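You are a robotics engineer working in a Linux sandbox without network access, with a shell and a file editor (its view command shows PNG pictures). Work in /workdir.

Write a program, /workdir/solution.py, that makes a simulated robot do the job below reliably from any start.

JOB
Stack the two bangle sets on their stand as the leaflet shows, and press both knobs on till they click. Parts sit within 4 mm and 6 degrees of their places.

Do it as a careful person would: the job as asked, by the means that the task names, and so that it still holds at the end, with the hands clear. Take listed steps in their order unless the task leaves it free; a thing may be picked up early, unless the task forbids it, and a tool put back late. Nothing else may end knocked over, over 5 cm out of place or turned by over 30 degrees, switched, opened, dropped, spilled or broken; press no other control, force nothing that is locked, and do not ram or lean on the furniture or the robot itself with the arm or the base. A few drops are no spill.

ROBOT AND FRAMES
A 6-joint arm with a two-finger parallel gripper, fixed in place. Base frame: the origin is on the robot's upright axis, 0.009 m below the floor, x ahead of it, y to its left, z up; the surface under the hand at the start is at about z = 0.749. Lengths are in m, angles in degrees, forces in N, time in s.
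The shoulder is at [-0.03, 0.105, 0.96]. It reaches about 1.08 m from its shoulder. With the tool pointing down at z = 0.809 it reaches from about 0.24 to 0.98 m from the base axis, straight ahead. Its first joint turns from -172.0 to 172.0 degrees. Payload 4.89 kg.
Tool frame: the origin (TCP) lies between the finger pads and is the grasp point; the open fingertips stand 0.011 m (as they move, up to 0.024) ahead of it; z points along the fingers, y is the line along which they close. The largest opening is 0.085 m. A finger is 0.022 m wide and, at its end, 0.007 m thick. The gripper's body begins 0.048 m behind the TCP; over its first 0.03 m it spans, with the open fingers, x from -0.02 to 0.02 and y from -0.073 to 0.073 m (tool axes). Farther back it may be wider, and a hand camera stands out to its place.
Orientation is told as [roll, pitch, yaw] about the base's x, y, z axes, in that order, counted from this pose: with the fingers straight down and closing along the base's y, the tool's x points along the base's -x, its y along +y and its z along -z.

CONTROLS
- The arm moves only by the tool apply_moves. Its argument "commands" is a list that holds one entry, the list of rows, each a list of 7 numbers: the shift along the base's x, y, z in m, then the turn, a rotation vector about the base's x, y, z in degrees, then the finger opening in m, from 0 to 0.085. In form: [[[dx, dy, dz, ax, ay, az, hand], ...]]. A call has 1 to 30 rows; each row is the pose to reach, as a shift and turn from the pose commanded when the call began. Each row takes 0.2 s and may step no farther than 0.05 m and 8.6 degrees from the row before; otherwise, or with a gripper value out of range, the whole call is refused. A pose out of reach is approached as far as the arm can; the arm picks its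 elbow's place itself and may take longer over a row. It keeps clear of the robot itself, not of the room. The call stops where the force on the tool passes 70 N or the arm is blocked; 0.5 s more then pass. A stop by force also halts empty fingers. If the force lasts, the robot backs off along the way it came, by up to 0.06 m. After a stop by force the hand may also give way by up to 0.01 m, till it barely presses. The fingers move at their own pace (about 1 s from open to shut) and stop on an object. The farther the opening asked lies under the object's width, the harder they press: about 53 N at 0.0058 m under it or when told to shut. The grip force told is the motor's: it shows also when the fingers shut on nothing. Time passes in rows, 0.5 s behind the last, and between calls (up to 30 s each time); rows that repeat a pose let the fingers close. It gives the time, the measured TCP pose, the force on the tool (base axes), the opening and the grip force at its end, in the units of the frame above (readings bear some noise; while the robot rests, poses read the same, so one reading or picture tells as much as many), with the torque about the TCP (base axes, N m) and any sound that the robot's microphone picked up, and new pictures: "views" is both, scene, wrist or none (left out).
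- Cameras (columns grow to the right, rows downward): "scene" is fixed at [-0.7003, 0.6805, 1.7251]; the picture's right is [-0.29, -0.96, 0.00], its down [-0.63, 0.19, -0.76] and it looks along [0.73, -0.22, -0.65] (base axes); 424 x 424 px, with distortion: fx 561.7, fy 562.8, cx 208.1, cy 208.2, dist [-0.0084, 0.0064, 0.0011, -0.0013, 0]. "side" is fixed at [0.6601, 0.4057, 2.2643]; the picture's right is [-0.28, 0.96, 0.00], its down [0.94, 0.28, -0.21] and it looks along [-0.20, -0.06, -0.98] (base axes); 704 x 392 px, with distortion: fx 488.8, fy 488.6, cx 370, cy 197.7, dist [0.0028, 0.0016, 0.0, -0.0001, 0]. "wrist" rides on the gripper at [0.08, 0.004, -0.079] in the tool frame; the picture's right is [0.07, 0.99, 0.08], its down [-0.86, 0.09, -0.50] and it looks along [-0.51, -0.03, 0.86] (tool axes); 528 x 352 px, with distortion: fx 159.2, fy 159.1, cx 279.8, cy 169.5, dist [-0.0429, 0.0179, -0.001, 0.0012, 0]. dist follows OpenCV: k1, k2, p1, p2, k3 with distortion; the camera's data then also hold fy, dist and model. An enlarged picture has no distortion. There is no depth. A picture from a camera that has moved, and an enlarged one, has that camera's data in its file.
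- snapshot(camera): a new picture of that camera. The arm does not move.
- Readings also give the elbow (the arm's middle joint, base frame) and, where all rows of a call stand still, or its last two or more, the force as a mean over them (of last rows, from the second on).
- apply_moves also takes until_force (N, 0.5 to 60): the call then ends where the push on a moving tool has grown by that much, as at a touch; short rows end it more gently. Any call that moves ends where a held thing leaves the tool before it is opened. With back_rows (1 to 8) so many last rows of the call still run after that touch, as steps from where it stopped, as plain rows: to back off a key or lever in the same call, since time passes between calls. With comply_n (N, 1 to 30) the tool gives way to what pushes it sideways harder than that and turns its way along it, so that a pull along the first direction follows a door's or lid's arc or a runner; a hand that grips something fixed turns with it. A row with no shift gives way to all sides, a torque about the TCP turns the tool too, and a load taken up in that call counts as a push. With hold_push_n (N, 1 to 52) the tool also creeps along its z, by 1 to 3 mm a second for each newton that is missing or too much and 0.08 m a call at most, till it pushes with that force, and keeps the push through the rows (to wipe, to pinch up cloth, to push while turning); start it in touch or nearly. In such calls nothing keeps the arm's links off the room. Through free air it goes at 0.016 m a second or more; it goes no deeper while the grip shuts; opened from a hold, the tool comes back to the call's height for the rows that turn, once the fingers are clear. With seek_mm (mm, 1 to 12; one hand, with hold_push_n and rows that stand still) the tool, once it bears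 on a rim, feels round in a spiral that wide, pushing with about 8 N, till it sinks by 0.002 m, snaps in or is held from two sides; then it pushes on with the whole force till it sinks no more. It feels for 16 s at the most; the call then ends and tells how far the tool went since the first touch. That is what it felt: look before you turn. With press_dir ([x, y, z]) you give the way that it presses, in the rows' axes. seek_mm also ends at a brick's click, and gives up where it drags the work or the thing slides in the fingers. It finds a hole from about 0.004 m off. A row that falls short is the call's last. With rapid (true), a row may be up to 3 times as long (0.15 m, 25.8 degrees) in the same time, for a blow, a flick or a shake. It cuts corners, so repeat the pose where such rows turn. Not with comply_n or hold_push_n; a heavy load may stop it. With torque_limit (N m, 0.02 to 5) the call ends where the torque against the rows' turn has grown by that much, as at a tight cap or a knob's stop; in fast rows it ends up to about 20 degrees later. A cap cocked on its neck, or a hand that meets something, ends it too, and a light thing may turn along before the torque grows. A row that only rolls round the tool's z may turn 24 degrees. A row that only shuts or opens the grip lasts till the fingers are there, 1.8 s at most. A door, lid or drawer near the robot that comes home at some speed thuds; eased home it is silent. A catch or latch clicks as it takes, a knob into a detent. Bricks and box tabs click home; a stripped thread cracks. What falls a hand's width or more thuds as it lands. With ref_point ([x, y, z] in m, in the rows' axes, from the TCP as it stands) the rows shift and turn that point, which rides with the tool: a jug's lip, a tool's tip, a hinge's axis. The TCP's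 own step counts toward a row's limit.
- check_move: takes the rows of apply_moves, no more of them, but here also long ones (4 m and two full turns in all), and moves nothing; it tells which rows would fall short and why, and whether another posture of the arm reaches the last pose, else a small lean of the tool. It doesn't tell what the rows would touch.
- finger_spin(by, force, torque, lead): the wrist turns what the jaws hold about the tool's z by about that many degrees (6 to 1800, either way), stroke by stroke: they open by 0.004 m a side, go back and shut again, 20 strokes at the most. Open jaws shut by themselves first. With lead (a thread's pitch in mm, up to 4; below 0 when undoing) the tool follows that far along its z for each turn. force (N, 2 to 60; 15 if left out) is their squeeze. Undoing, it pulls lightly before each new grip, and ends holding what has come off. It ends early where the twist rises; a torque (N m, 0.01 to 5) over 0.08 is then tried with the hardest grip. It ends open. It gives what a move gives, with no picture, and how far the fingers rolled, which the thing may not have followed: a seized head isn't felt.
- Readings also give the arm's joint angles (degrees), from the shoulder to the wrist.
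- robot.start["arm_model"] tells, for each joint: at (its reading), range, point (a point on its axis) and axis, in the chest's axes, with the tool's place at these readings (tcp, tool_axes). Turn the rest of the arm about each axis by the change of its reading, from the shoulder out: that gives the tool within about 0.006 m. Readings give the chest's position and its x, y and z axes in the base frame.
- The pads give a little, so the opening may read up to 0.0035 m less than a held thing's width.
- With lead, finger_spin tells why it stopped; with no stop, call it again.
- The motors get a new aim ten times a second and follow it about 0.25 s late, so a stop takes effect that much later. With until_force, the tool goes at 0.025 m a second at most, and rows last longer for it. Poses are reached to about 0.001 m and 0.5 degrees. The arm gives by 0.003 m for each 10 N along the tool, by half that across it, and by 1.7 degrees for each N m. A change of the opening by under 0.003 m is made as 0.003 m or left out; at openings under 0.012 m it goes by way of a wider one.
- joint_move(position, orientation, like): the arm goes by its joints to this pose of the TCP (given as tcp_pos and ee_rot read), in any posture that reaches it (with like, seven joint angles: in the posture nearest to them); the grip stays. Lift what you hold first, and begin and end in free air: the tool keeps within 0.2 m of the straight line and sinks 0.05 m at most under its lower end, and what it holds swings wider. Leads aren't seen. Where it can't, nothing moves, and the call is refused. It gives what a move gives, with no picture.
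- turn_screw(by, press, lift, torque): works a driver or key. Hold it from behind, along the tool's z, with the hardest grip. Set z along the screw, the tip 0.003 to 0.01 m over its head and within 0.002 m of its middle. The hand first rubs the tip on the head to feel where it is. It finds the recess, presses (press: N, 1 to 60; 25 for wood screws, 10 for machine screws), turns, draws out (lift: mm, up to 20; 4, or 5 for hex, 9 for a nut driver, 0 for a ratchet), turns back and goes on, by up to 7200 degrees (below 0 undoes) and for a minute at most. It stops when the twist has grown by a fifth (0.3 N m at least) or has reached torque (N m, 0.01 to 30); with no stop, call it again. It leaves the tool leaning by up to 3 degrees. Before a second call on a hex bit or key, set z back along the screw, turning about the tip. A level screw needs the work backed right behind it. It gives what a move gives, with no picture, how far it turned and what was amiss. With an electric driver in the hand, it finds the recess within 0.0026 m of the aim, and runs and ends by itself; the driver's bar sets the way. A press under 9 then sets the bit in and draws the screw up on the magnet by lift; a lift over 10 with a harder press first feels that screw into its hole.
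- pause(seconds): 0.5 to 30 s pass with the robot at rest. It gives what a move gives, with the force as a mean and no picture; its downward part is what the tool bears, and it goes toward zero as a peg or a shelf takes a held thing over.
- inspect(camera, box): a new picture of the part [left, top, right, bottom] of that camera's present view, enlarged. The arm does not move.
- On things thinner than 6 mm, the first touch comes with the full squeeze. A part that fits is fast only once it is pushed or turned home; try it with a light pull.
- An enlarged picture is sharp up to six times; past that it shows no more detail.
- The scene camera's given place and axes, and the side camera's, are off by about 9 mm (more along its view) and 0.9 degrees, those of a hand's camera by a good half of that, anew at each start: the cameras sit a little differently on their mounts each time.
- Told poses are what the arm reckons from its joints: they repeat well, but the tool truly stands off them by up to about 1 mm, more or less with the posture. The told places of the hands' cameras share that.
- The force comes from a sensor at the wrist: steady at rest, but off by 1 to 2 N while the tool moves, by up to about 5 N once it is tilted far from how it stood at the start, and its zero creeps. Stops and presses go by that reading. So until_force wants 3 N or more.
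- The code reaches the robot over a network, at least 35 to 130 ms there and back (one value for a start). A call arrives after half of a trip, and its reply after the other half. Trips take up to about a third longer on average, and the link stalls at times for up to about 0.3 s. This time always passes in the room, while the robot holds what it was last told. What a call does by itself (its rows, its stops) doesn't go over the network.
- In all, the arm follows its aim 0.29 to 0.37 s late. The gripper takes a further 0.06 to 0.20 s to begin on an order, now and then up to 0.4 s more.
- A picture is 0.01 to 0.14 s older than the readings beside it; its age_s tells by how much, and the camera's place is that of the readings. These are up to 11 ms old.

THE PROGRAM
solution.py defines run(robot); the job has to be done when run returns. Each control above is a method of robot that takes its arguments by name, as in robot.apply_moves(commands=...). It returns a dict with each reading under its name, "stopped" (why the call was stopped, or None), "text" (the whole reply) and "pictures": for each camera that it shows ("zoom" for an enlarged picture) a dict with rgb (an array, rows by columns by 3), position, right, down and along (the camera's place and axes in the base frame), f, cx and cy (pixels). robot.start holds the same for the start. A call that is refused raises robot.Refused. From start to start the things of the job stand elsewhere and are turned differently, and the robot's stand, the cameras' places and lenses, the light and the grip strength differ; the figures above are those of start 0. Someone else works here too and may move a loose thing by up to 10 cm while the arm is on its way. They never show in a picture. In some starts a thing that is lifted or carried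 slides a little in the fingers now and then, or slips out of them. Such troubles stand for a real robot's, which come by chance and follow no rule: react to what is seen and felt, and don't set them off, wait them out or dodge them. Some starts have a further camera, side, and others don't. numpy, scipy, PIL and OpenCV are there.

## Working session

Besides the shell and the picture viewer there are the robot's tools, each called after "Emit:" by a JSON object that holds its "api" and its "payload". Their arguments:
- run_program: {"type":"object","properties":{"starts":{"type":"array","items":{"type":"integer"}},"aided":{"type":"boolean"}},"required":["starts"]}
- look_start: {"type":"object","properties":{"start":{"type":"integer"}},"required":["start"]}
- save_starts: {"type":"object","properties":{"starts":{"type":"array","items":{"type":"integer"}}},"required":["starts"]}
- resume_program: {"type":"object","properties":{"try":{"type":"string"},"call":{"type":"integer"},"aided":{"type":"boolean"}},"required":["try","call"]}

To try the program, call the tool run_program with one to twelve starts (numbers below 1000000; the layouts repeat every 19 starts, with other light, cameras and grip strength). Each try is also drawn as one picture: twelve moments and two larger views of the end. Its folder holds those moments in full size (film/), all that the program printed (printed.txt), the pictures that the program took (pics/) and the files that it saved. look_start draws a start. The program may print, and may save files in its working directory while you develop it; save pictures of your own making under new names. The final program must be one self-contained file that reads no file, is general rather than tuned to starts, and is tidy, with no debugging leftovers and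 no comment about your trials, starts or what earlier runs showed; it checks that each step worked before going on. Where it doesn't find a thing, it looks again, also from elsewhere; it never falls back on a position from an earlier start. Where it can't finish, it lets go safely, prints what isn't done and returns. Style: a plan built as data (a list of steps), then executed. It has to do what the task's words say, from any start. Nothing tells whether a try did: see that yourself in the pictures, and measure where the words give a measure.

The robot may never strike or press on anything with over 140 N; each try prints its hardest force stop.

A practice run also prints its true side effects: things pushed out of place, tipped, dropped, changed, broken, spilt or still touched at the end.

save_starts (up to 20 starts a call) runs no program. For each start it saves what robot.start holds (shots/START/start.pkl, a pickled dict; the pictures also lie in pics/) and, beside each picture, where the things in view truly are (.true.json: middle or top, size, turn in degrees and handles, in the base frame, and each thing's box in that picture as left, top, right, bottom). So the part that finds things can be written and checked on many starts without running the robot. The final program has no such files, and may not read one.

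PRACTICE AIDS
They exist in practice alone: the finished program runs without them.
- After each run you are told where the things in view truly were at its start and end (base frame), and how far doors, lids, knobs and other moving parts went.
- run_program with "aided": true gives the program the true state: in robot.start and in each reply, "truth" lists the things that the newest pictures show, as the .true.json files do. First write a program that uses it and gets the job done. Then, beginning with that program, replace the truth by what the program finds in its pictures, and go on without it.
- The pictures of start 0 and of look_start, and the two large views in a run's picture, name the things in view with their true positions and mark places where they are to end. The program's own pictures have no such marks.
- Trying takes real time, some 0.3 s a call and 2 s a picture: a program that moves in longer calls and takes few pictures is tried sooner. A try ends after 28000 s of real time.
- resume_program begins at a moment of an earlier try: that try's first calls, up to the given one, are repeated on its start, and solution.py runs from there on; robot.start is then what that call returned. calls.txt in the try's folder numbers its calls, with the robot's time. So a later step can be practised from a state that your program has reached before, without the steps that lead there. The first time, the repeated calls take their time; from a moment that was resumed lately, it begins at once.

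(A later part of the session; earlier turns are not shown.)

View /tmp/scene0.png

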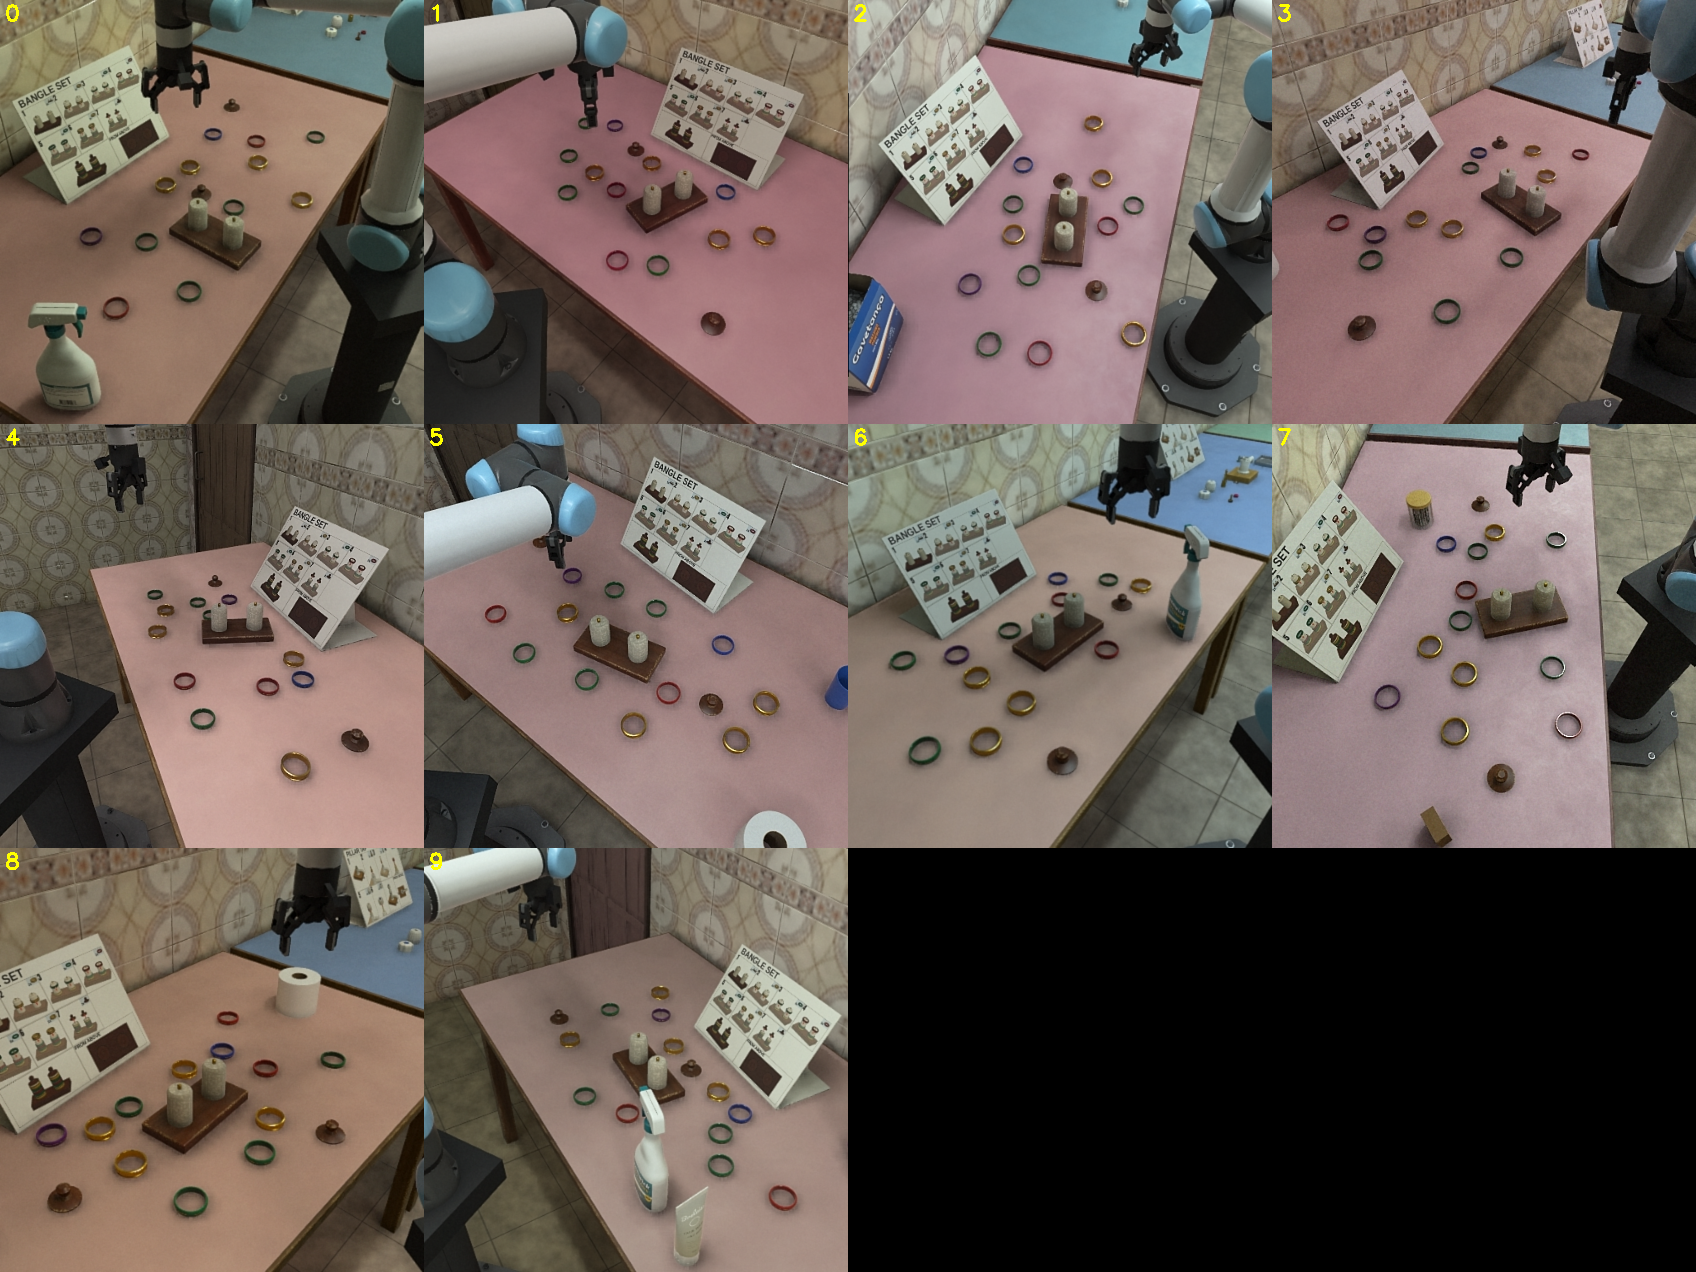

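View /tmp/side0.png

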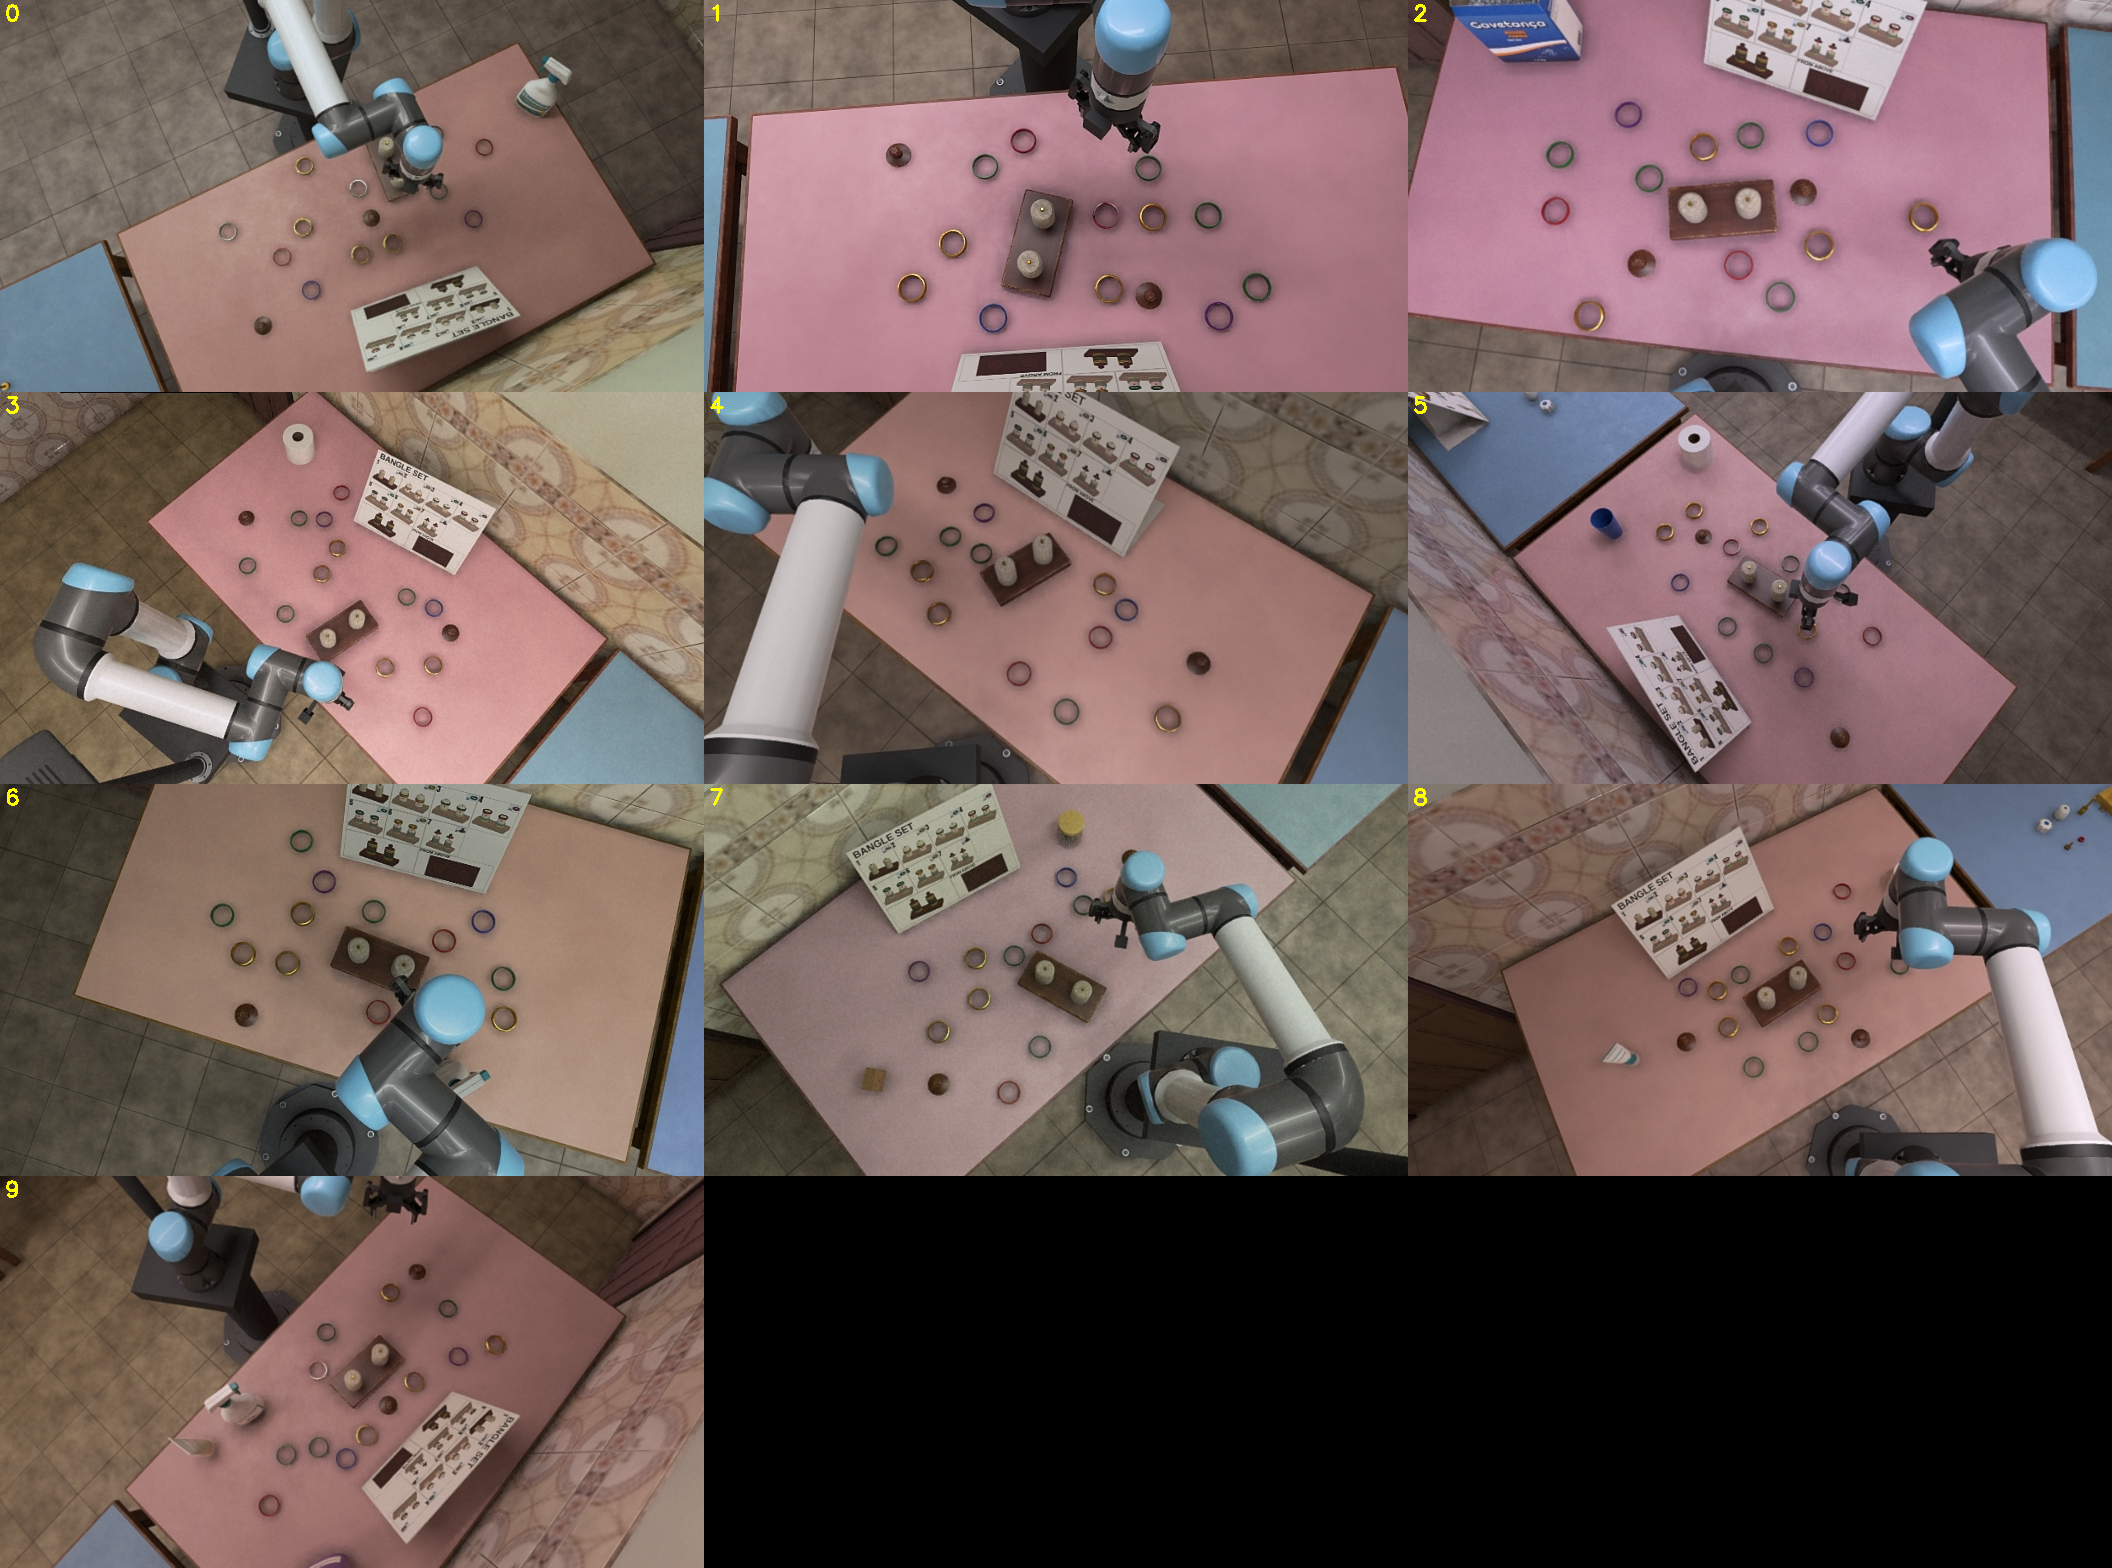

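View /tmp/scene1.png

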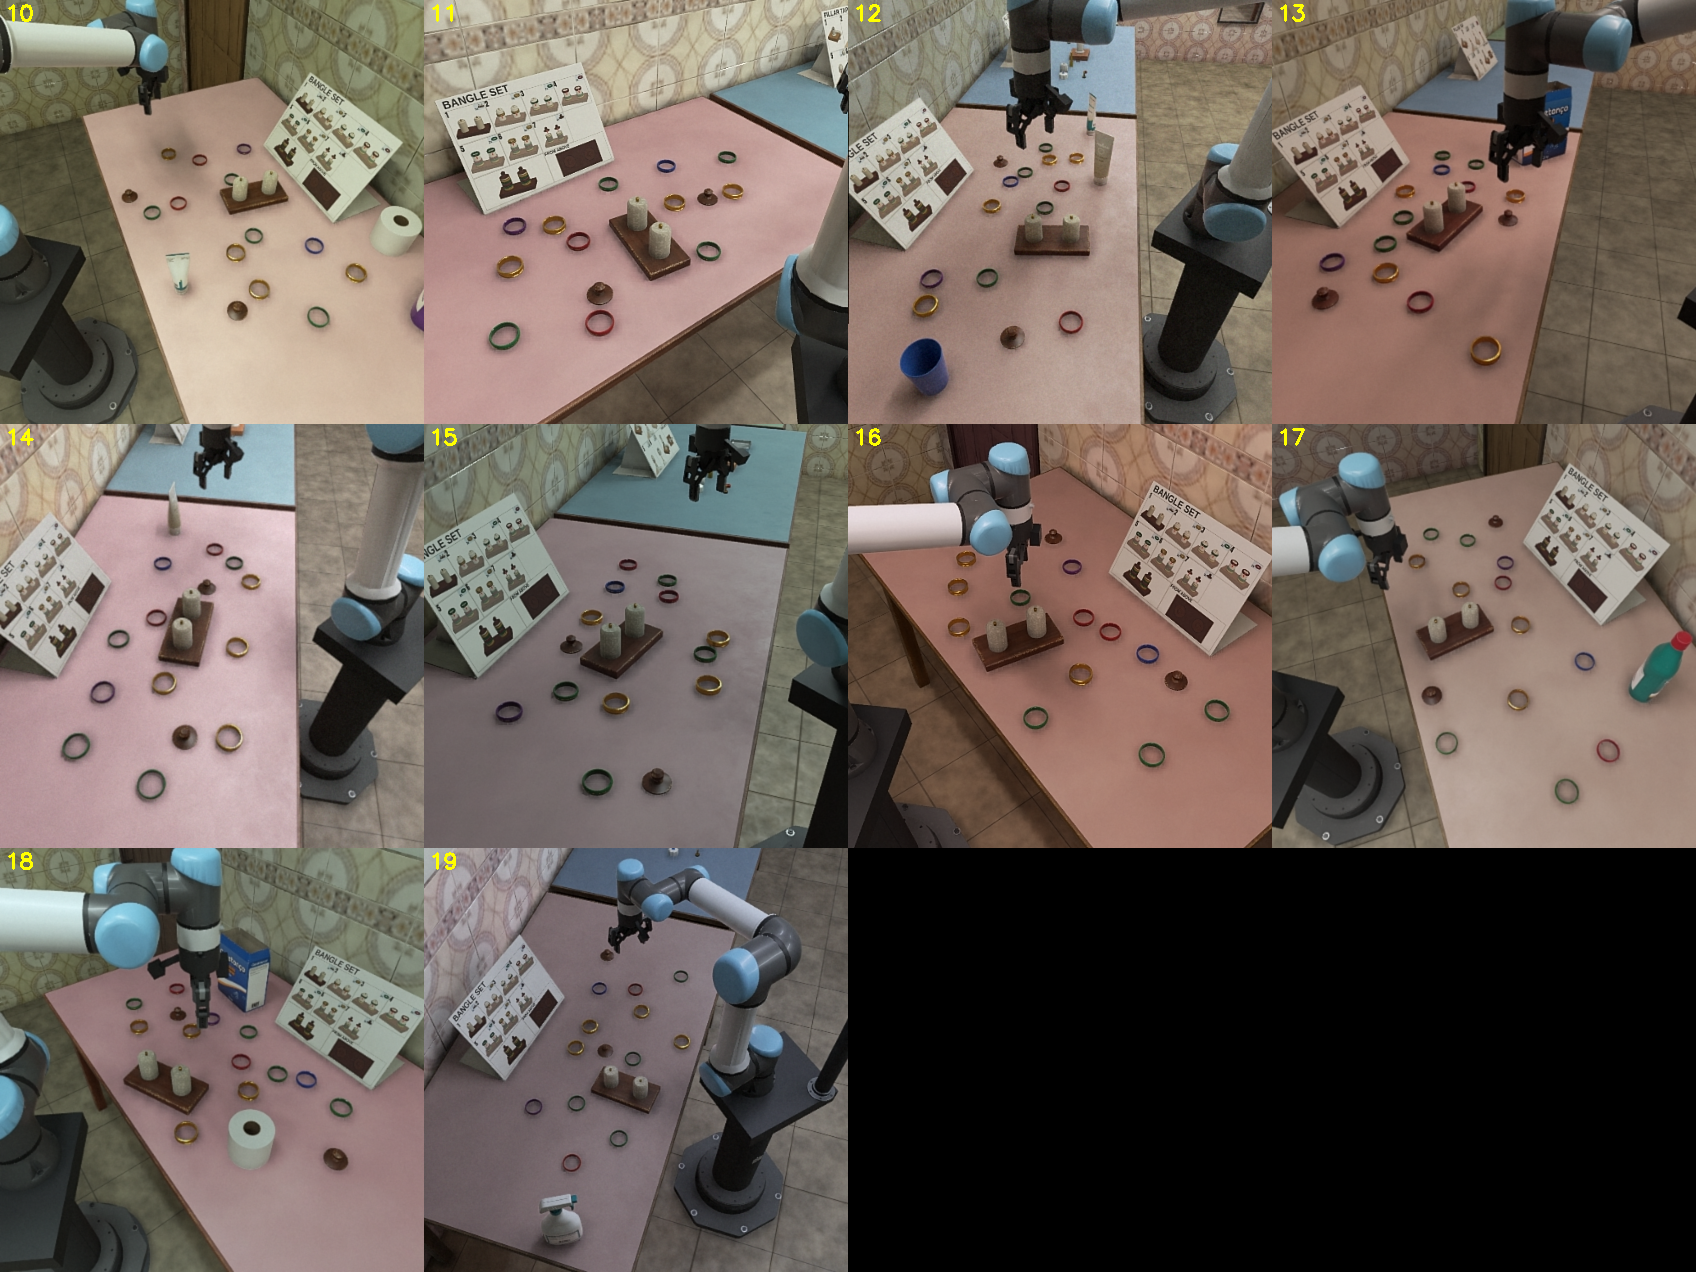

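```bash
cd /workdir; cat > solution.py <<'E'
import numpy as np, cv2
def run(robot):
    r=robot.inspect(camera='scene',box=[5,40,175,210]); print(r['text']); print({k:(v if k!='rgb' else v.shape) for k,v in r['pictures']['zoom'].items()})
    r=robot.inspect(camera='side',box=[345,260,525,380]); print({k:(v if k!='rgb' else v.shape) for k,v in r['pictures']['zoom'].items()})
    r=robot.inspect(camera='scene',box=[160,175,265,280]); print({k:(v if k!='rgb' else v.shape) for k,v in r['pictures']['zoom'].items()})
    r=robot.inspect(camera='wrist',box=[190,0,370,120]); print({k:(v if k!='rgb' else v.shape) for k,v in r['pictures']['zoom'].items()})
    r=robot.inspect(camera='wrist',box=[230,120,320,190]); print({k:(v if k!='rgb' else v.shape) for k,v in r['pictures']['zoom'].items()})
    r=robot.inspect(camera='scene',box=[150,145,220,215]); print(r['text'])
    r=robot.inspect(camera='scene',box=[0,0,424,424]); print({k:(v if k!='rgb' else v.shape) for k,v in r['pictures']['zoom'].items()})
    print(r.keys())
    print(robot.start.get('truth'))
    print(dir(robot))
E
```

```text
(no output)
```

Emit:
{"api": "run_program", "payload": {"starts": [0], "aided": true}}

```text
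start 0: the program ran to its end; ended at 0 s after 7 calls; force stops 0; side effects: none; picture: runs/002_start0/film.png
truly, at the start (base frame, m): bangle stand middle [0.246, 0.369, 0.801], turned 37.0 degrees; gold bangle middle [0.542, 0.351, 0.756], turned 38.0 degrees; gold bangle middle [0.483, 0.437, 0.756], turned -144.0 degrees; green bangle middle [0.345, 0.286, 0.755], turned 171.0 degrees; green bangle middle [0.101, 0.474, 0.755], turned -167.0 degrees; red bangle middle [0.616, 0.121, 0.755], turned -89.0 degrees; red bangle middle [0.1, 0.639, 0.755], turned -9.0 degrees; green bangle middle [0.281, 0.533, 0.755], turned 161.0 degrees; green bangle middle [0.588, -0.064, 0.755], turned 167.0 degrees; gold bangle middle [0.322, 0.101, 0.756], turned 44.0 degrees; gold bangle middle [0.511, 0.156, 0.756], turned 169.0 degrees; stand knob middle [0.423, 0.352, 0.765], turned -146.0 degrees; stand knob middle [0.828, 0.129, 0.765], turned -180.0 degrees; purple bangle middle [0.338, 0.661, 0.755], turned 142.0 degrees; leaflet middle [0.673, 0.591, 0.878], turned -55.0 degrees
truly, at the end (base frame, m): bangle stand middle [0.246, 0.369, 0.801], turned 37.0 degrees; gold bangle middle [0.542, 0.351, 0.756], turned 38.0 degrees; gold bangle middle [0.483, 0.437, 0.756], turned -144.0 degrees; green bangle middle [0.345, 0.286, 0.755], turned 171.0 degrees; green bangle middle [0.101, 0.474, 0.755], turned -167.0 degrees; red bangle middle [0.616, 0.121, 0.755], turned -89.0 degrees; red bangle middle [0.1, 0.639, 0.755], turned -9.0 degrees; green bangle middle [0.281, 0.533, 0.755], turned 161.0 degrees; green bangle middle [0.588, -0.064, 0.755], turned 167.0 degrees; gold bangle middle [0.322, 0.101, 0.756], turned 44.0 degrees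; gold bangle middle [0.511, 0.156, 0.756], turned 169.0 degrees; stand knob middle [0.423, 0.352, 0.765], turned -146.0 degrees; stand knob middle [0.828, 0.129, 0.765], turned -180.0 degrees; purple bangle middle [0.338, 0.661, 0.755], turned 142.0 degrees; leaflet middle [0.673, 0.591, 0.878], turned -55.0 degrees
, {'name': 'gold bangle', 'centre': [0.542, 0.351, 0.756], 'size': [0.056, 0.056, 0.015], 'yaw': 38.0, 'tilt': 0, 'foot_top_z': [0.749, 0.764]}, {'name': 'gold bangle', 'centre': [0.483, 0.437, 0.756], 'size': [0.056, 0.056, 0.015], 'yaw': -144.0, 'tilt': 0, 'foot_top_z': [0.749, 0.764]}, {'name': 'green bangle', 'centre': [0.345, 0.286, 0.755], 'size': [0.056, 0.056, 0.012], 'yaw': 171.0, 'tilt': 0, 'foot_top_z': [0.749, 0.761]}, {'name': 'green bangle', 'centre': [0.101, 0.474, 0.755], 'size': [0.056, 0.056, 0.012], 'yaw': -167.0, 'tilt': 0, 'foot_top_z': [0.749, 0.761]}, {'name': 'red bangle', 'centre': [0.616, 0.121, 0.755], 'size': [0.056, 0.056, 0.012], 'yaw': -89.0, 'tilt': 0, 'foot_top_z': [0.749, 0.761]}, {'name': 'red bangle', 'centre': [0.1, 0.639, 0.755], 'size': [0.056, 0.056, 0.012], 'yaw': -9.0, 'tilt': 0, 'foot_top_z': [0.749, 0.761]}, {'name': 'green bangle', 'centre': [0.281, 0.533, 0.755], 'size': [0.056, 0.056, 0.012], 'yaw': 161.0, 'tilt': 0, 'foot_top_z': [0.749, 0.761]}, {'name': 'green bangle', 'centre': [0.588, -0.064, 0.755], 'size': [0.056, 0.056, 0.012], 'yaw': 167.0, 'tilt': 0, 'foot_top_z': [0.749, 0.761]}, {'name': 'gold bangle', 'centre': [0.322, 0.101, 0.756], 'size': [0.056, 0.056, 0.015], 'yaw': 44.0, 'tilt': 0, 'foot_top_z': [0.749, 0.764]}, {'name': 'gold bangle', 'centre': [0.511, 0.156, 0.756], 'size': [0.056, 0.056, 0.015], 'yaw': 169.0, 'tilt': 0, 'foot_top_z': [0.749, 0.764]}, {'name': 'stand knob', 'centre': [0.423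, 0.352, 0.765], 'size': [0.054, 0.054, 0.033], 'yaw': -146.0, 'tilt': 0, 'foot_top_z': [0.749, 0.782]}, {'name': 'stand knob', 'centre': [0.828, 0.129, 0.765], 'size': [0.054, 0.054, 0.033], 'yaw': -180.0, 'tilt': 0, 'foot_top_z': [0.749, 0.782]}, {'name': 'purple bangle', 'centre': [0.338, 0.661, 0.755], 'size': [0.056, 0.056, 0.012], 'yaw': 142.0, 'tilt': 0, 'foot_top_z': [0.749, 0.761]}, {'name': 'leaflet', 'centre': [0.673, 0.591, 0.878], 'size': [0.41, 0.188, 0.259], 'yaw': -55.0, 'tilt': 0, 'foot_top_z': [0.749, 1.008]}]
['Refused', '__class__', '__copy__', '__deepcopy__', '__delattr__', '__dict__', '__dir__', '__doc__', '__eq__', '__firstlineno__', '__format__', '__ge__', '__getattr__', '__getattribute__', '__getstate__', '__gt__', '__hash__', '__init__', '__init_subclass__', '__le__', '__lt__', '__module__', '__ne__', '__new__', '__reduce__', '__reduce_ex__', '__repr__', '__setattr__', '__sizeof__', '__static_attributes__', '__str__', '__subclasshook__', '__weakref__', '_answer', '_n', 'start']
```

```bash
cd /workdir; ls -R runs/002_start0; cut -c1-600 runs/002_start0/printed.txt; cat runs/002_start0/calls.txt
```

```text
runs/002_start0:
calls.txt
film
film.png
pics
printed.txt
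solution.py

runs/002_start0/film:
00_0s.png
01_0s.png
02_0s.png
03_0s.png
04_0s.png
05_0s.png
06_0s.png
07_0s.png
08_0s.png
09_0s.png
10_0s.png
11_0s.png

runs/002_start0/pics:
000_scene.json
000_scene.png
000_side.json
000_side.png
000_wrist.json
000_wrist.png
001_zoom.json
001_zoom.png
002_zoom.json
002_zoom.png
003_zoom.json
003_zoom.png
004_zoom.json
004_zoom.png
005_zoom.json
005_zoom.png
006_zoom.json
006_zoom.png
007_zoom.json
007_zoom.png
2.49 times; it has an f, cx and cy of its own
{'position': array([-0.7003,  0.6805,  1.7251]), 'right': array([-0.2855, -0.9584,  0.    ]), 'down': array([-0.6258,  0.1864, -0.7573]), 'along': array([ 0.7258, -0.2162, -0.653 ]), 'f': 1400.0, 'cx': 506.3, 'cy': 419.2, 'age_s': 0.13, 'rgb': (424, 424, 3)}
{'position': array([0.6601, 0.4057, 2.2643]), 'right': array([-0.2821,  0.9594,  0.    ]), 'down': array([ 0.938 ,  0.2758, -0.2099]), 'along': array([-0.2014, -0.0592, -0.9777]), 'f': 1590.2, 'cx': 140.5, 'cy': -202.8, 'age_s': 0.107, 'rgb': (390, 704, 3)}
{'position': array([-0.7003,  0.6805,  1.7251]), 'right': array([-0.2855, -0.9584,  0.    ]), 'down': array([-0.6258,  0.1864, -0.7573]), 'along': array([ 0.7258, -0.2162, -0.653 ]), 'f': 2268.6, 'cx': 194.0, 'cy': 134.1, 'age_s': 0.14, 'rgb': (424, 424, 3)}
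{'position': array([0.2758, 0.4364, 1.1612]), 'right': array([-0.0642,  0.9951, -0.0763]), 'down': array([0.8607, 0.094 , 0.5004]), 'along': array([ 0.5051, -0.0335, -0.8624]), 'f': 455.4, 'cx': 264.2, 'cy': 496.2, 'age_s': 0.128, 'rgb': (354, 528, 3)}
{'position': array([0.2758, 0.4364, 1.1612]), 'right': array([-0.0642,  0.9951, -0.0762]), 'down': array([0.8607, 0.0939, 0.5005]), 'along': array([ 0.5052, -0.0335, -0.8624]), 'f': 799.0, 'cx': 288.5, 'cy': 250.3, 'age_s': 0.122, 'rgb': (354, 528, 3)}
6.06 times; it has an f, cx and cy of its own
{'position': array([-0.7003,  0.6805,  1.7251]), 'right': array([-0.2855, -0.9584,  0.    ]), 'down': array([-0.6258,  0.1864, -0.7573]), 'along': array([ 0.7258, -0.2162, -0.653 ]), 'f': 560.2, 'cx': 207.6, 'cy': 208.4, 'age_s': 0.118, 'rgb': (424, 424, 3)}
dict_keys(['stopped', 'text', '1.00 times; it has an f, cx and cy of its own', 'truth', 'pictures'])
[{'name': 'bangle stand', 'centre': [0.246, 0.369, 0.801], 'size': [0.21, 0.105, 0.105], 'yaw': 37.0, 'tilt': 0, 'foot_top_z': [0.749, 0.854]}, {'name': 'gold bangle', 'centre': [0.542, 0.351, 0.756], 'size': [0.056, 0.056, 0.015], 'yaw': 38.0, 'tilt': 0, 'foot_top_z': [0.749, 0.764]}, {'name': 'gold bangle', 'centre': [0.483, 0.437, 0.756], 'size': [0.056, 0.056, 0.015], 'yaw': -144.0, 'tilt': 0, 'foot_top_z': [0.749, 0.764]}, {'name': 'green bangle', 'centre': [0.345, 0.286, 0.755], 'size': [0.056, 0.056, 0.012], 'yaw': 171.0, 'tilt': 0, 'foot_top_z': [0.749, 0.761]}, {'name': 'green bangle'
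['Refused', '__class__', '__copy__', '__deepcopy__', '__delattr__', '__dict__', '__dir__', '__doc__', '__eq__', '__firstlineno__', '__format__', '__ge__', '__getattr__', '__getattribute__', '__getstate__', '__gt__', '__hash__', '__init__', '__init_subclass__', '__le__', '__lt__', '__module__', '__ne__', '__new__', '__reduce__', '__reduce_ex__', '__repr__', '__setattr__', '__sizeof__', '__static_attributes__', '__str__', '__subclasshook__', '__weakref__', '_answer', '_n', 'start']
1 0.1 s inspect
2 0.1 s inspect
3 0.2 s inspect
4 0.2 s inspect
5 0.3 s inspect
6 0.3 s inspect
7 0.4 s inspect
```

View /workdir/runs/002_start0/film.png

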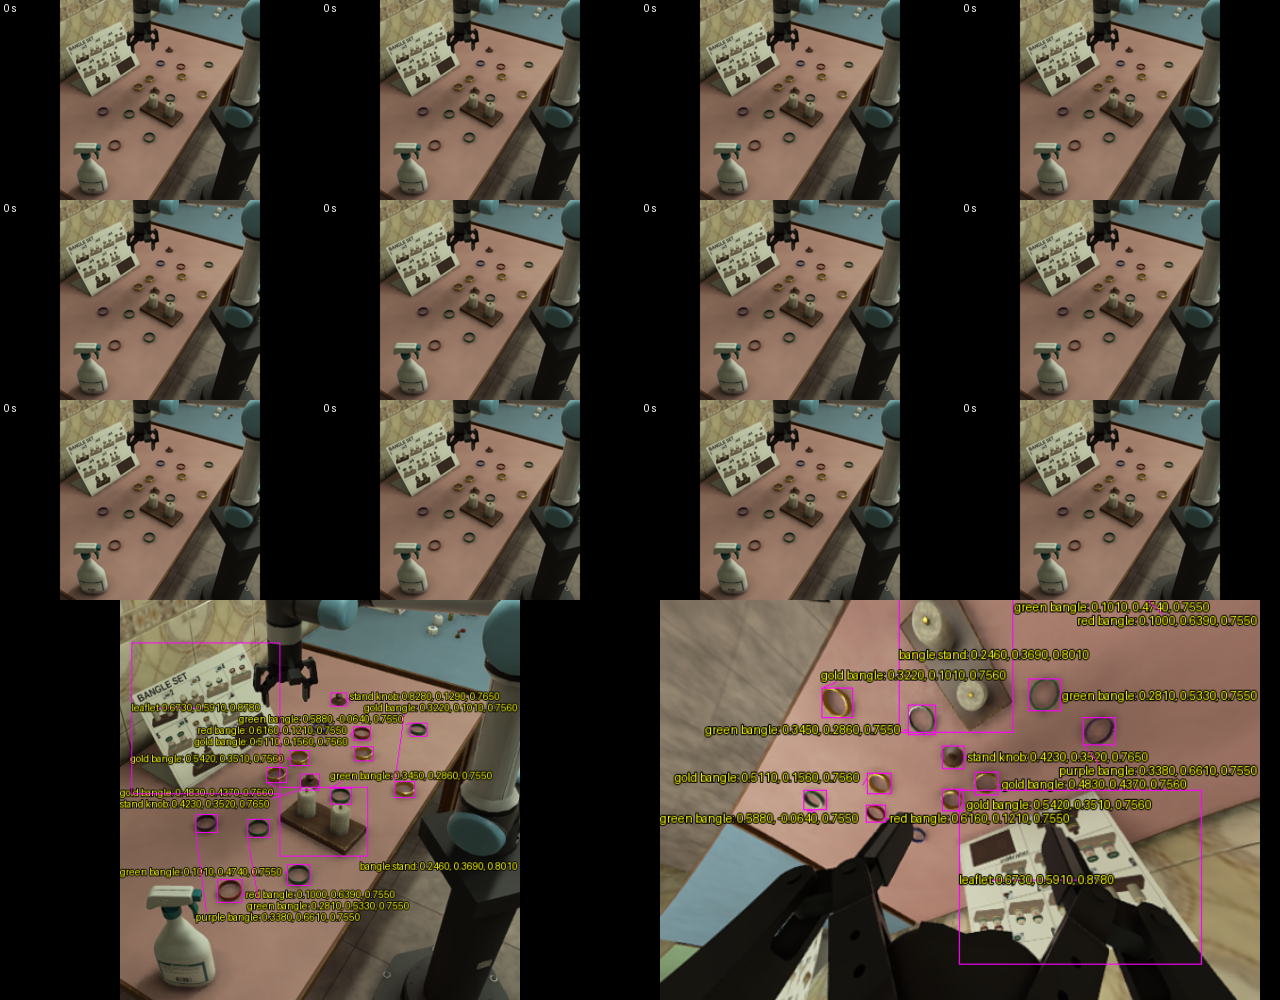

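```bash
cd /workdir; cat > mont.py <<'E'
import sys,cv2,numpy as np
def mont(ims,n,out,scale=1,labels=None):
    ims=[cv2.resize(i,None,fx=scale,fy=scale,interpolation=cv2.INTER_AREA if scale<1 else cv2.INTER_CUBIC) for i in ims]
    H=max(i.shape[0] for i in ims);W=max(i.shape[1] for i in ims)
    R=(len(ims)+n-1)//n
    c=np.zeros((R*H,n*W,3),np.uint8)
    for k,i in enumerate(ims):
        y,x=k//n*H,k%n*W
        c[y:y+i.shape[0],x:x+i.shape[1]]=i
        if labels: cv2.putText(c,labels[k],(x+3,y+12),0,0.42,(0,255,255),1)
    cv2.imwrite(out,c)
if __name__=='__main__':
    fs=sys.argv[3:]
    mont([cv2.imread(f) for f in fs],int(sys.argv[1]),'/tmp/m.png',float(sys.argv[2]),[f.replace('runs/','').replace('pics/','').replace('.png','') for f in fs])
E
python3 mont.py 2 1.2 runs/002_start0/pics/00[1-6]_zoom.png
```

```text
(no output)
```

View /tmp/m.png

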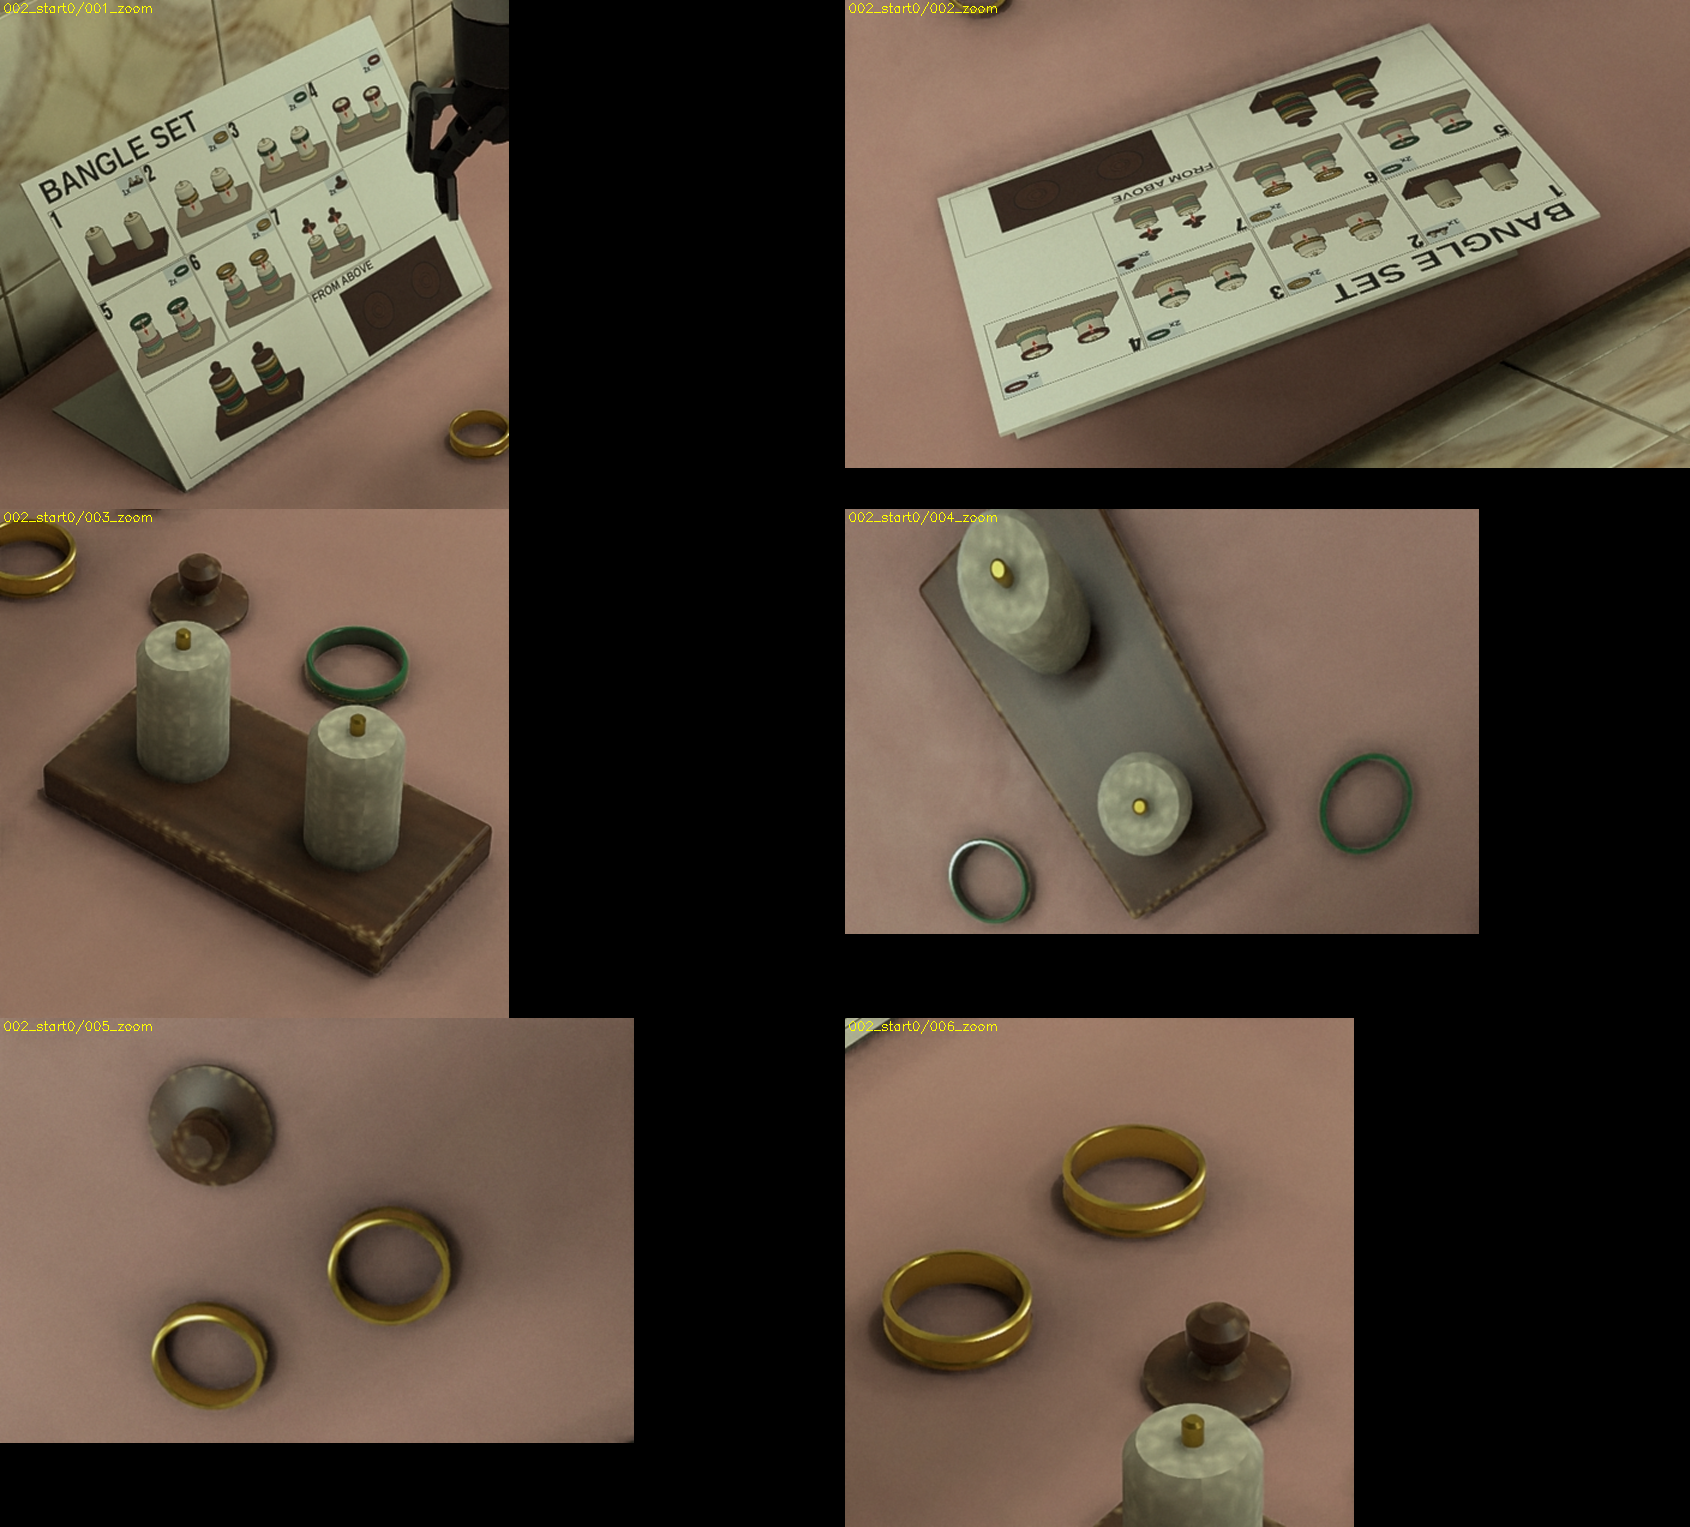

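Emit:
{"api": "save_starts", "payload": {"starts": [20,21,22,23,24,25,26,27,28,29,30,31,32,33,34,35,36,37,38,39]}}

```text
shots/20: start.pkl, pics/000_scene.true.json, pics/000_wrist.true.json, pics/000_side.true.json
shots/21: start.pkl, pics/000_scene.true.json, pics/000_wrist.true.json, pics/000_side.true.json
shots/22: start.pkl, pics/000_scene.true.json, pics/000_wrist.true.json, pics/000_side.true.json
shots/23: start.pkl, pics/000_scene.true.json, pics/000_wrist.true.json, pics/000_side.true.json
shots/24: start.pkl, pics/000_scene.true.json, pics/000_wrist.true.json, pics/000_side.true.json
shots/25: start.pkl, pics/000_scene.true.json, pics/000_wrist.true.json, pics/000_side.true.json
shots/26: start.pkl, pics/000_scene.true.json, pics/000_wrist.true.json, pics/000_side.true.json
shots/27: start.pkl, pics/000_scene.true.json, pics/000_wrist.true.json, pics/000_side.true.json
shots/28: start.pkl, pics/000_scene.true.json, pics/000_wrist.true.json, pics/000_side.true.json
shots/29: start.pkl, pics/000_scene.true.json, pics/000_wrist.true.json, pics/000_side.true.json
shots/30: start.pkl, pics/000_scene.true.json, pics/000_wrist.true.json, pics/000_side.true.json
shots/31: start.pkl, pics/000_scene.true.json, pics/000_wrist.true.json, pics/000_side.true.json
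shots/32: start.pkl, pics/000_scene.true.json, pics/000_wrist.true.json, pics/000_side.true.json
shots/33: start.pkl, pics/000_scene.true.json, pics/000_wrist.true.json, pics/000_side.true.json
shots/34: start.pkl, pics/000_scene.true.json, pics/000_wrist.true.json, pics/000_side.true.json
shots/35: start.pkl, pics/000_scene.true.json, pics/000_wrist.true.json, pics/000_side.true.json
shots/36: start.pkl, pics/000_scene.true.json, pics/000_wrist.true.json, pics/000_side.true.json
shots/37: start.pkl, pics/000_scene.true.json, pics/000_wrist.true.json, pics/000_side.true.json
shots/38: start.pkl, pics/000_scene.true.json, pics/000_wrist.true.json, pics/000_side.true.json
shots/39: start.pkl, pics/000_scene.true.json, pics/000_wrist.true.json, pics/000_side.true.json
```

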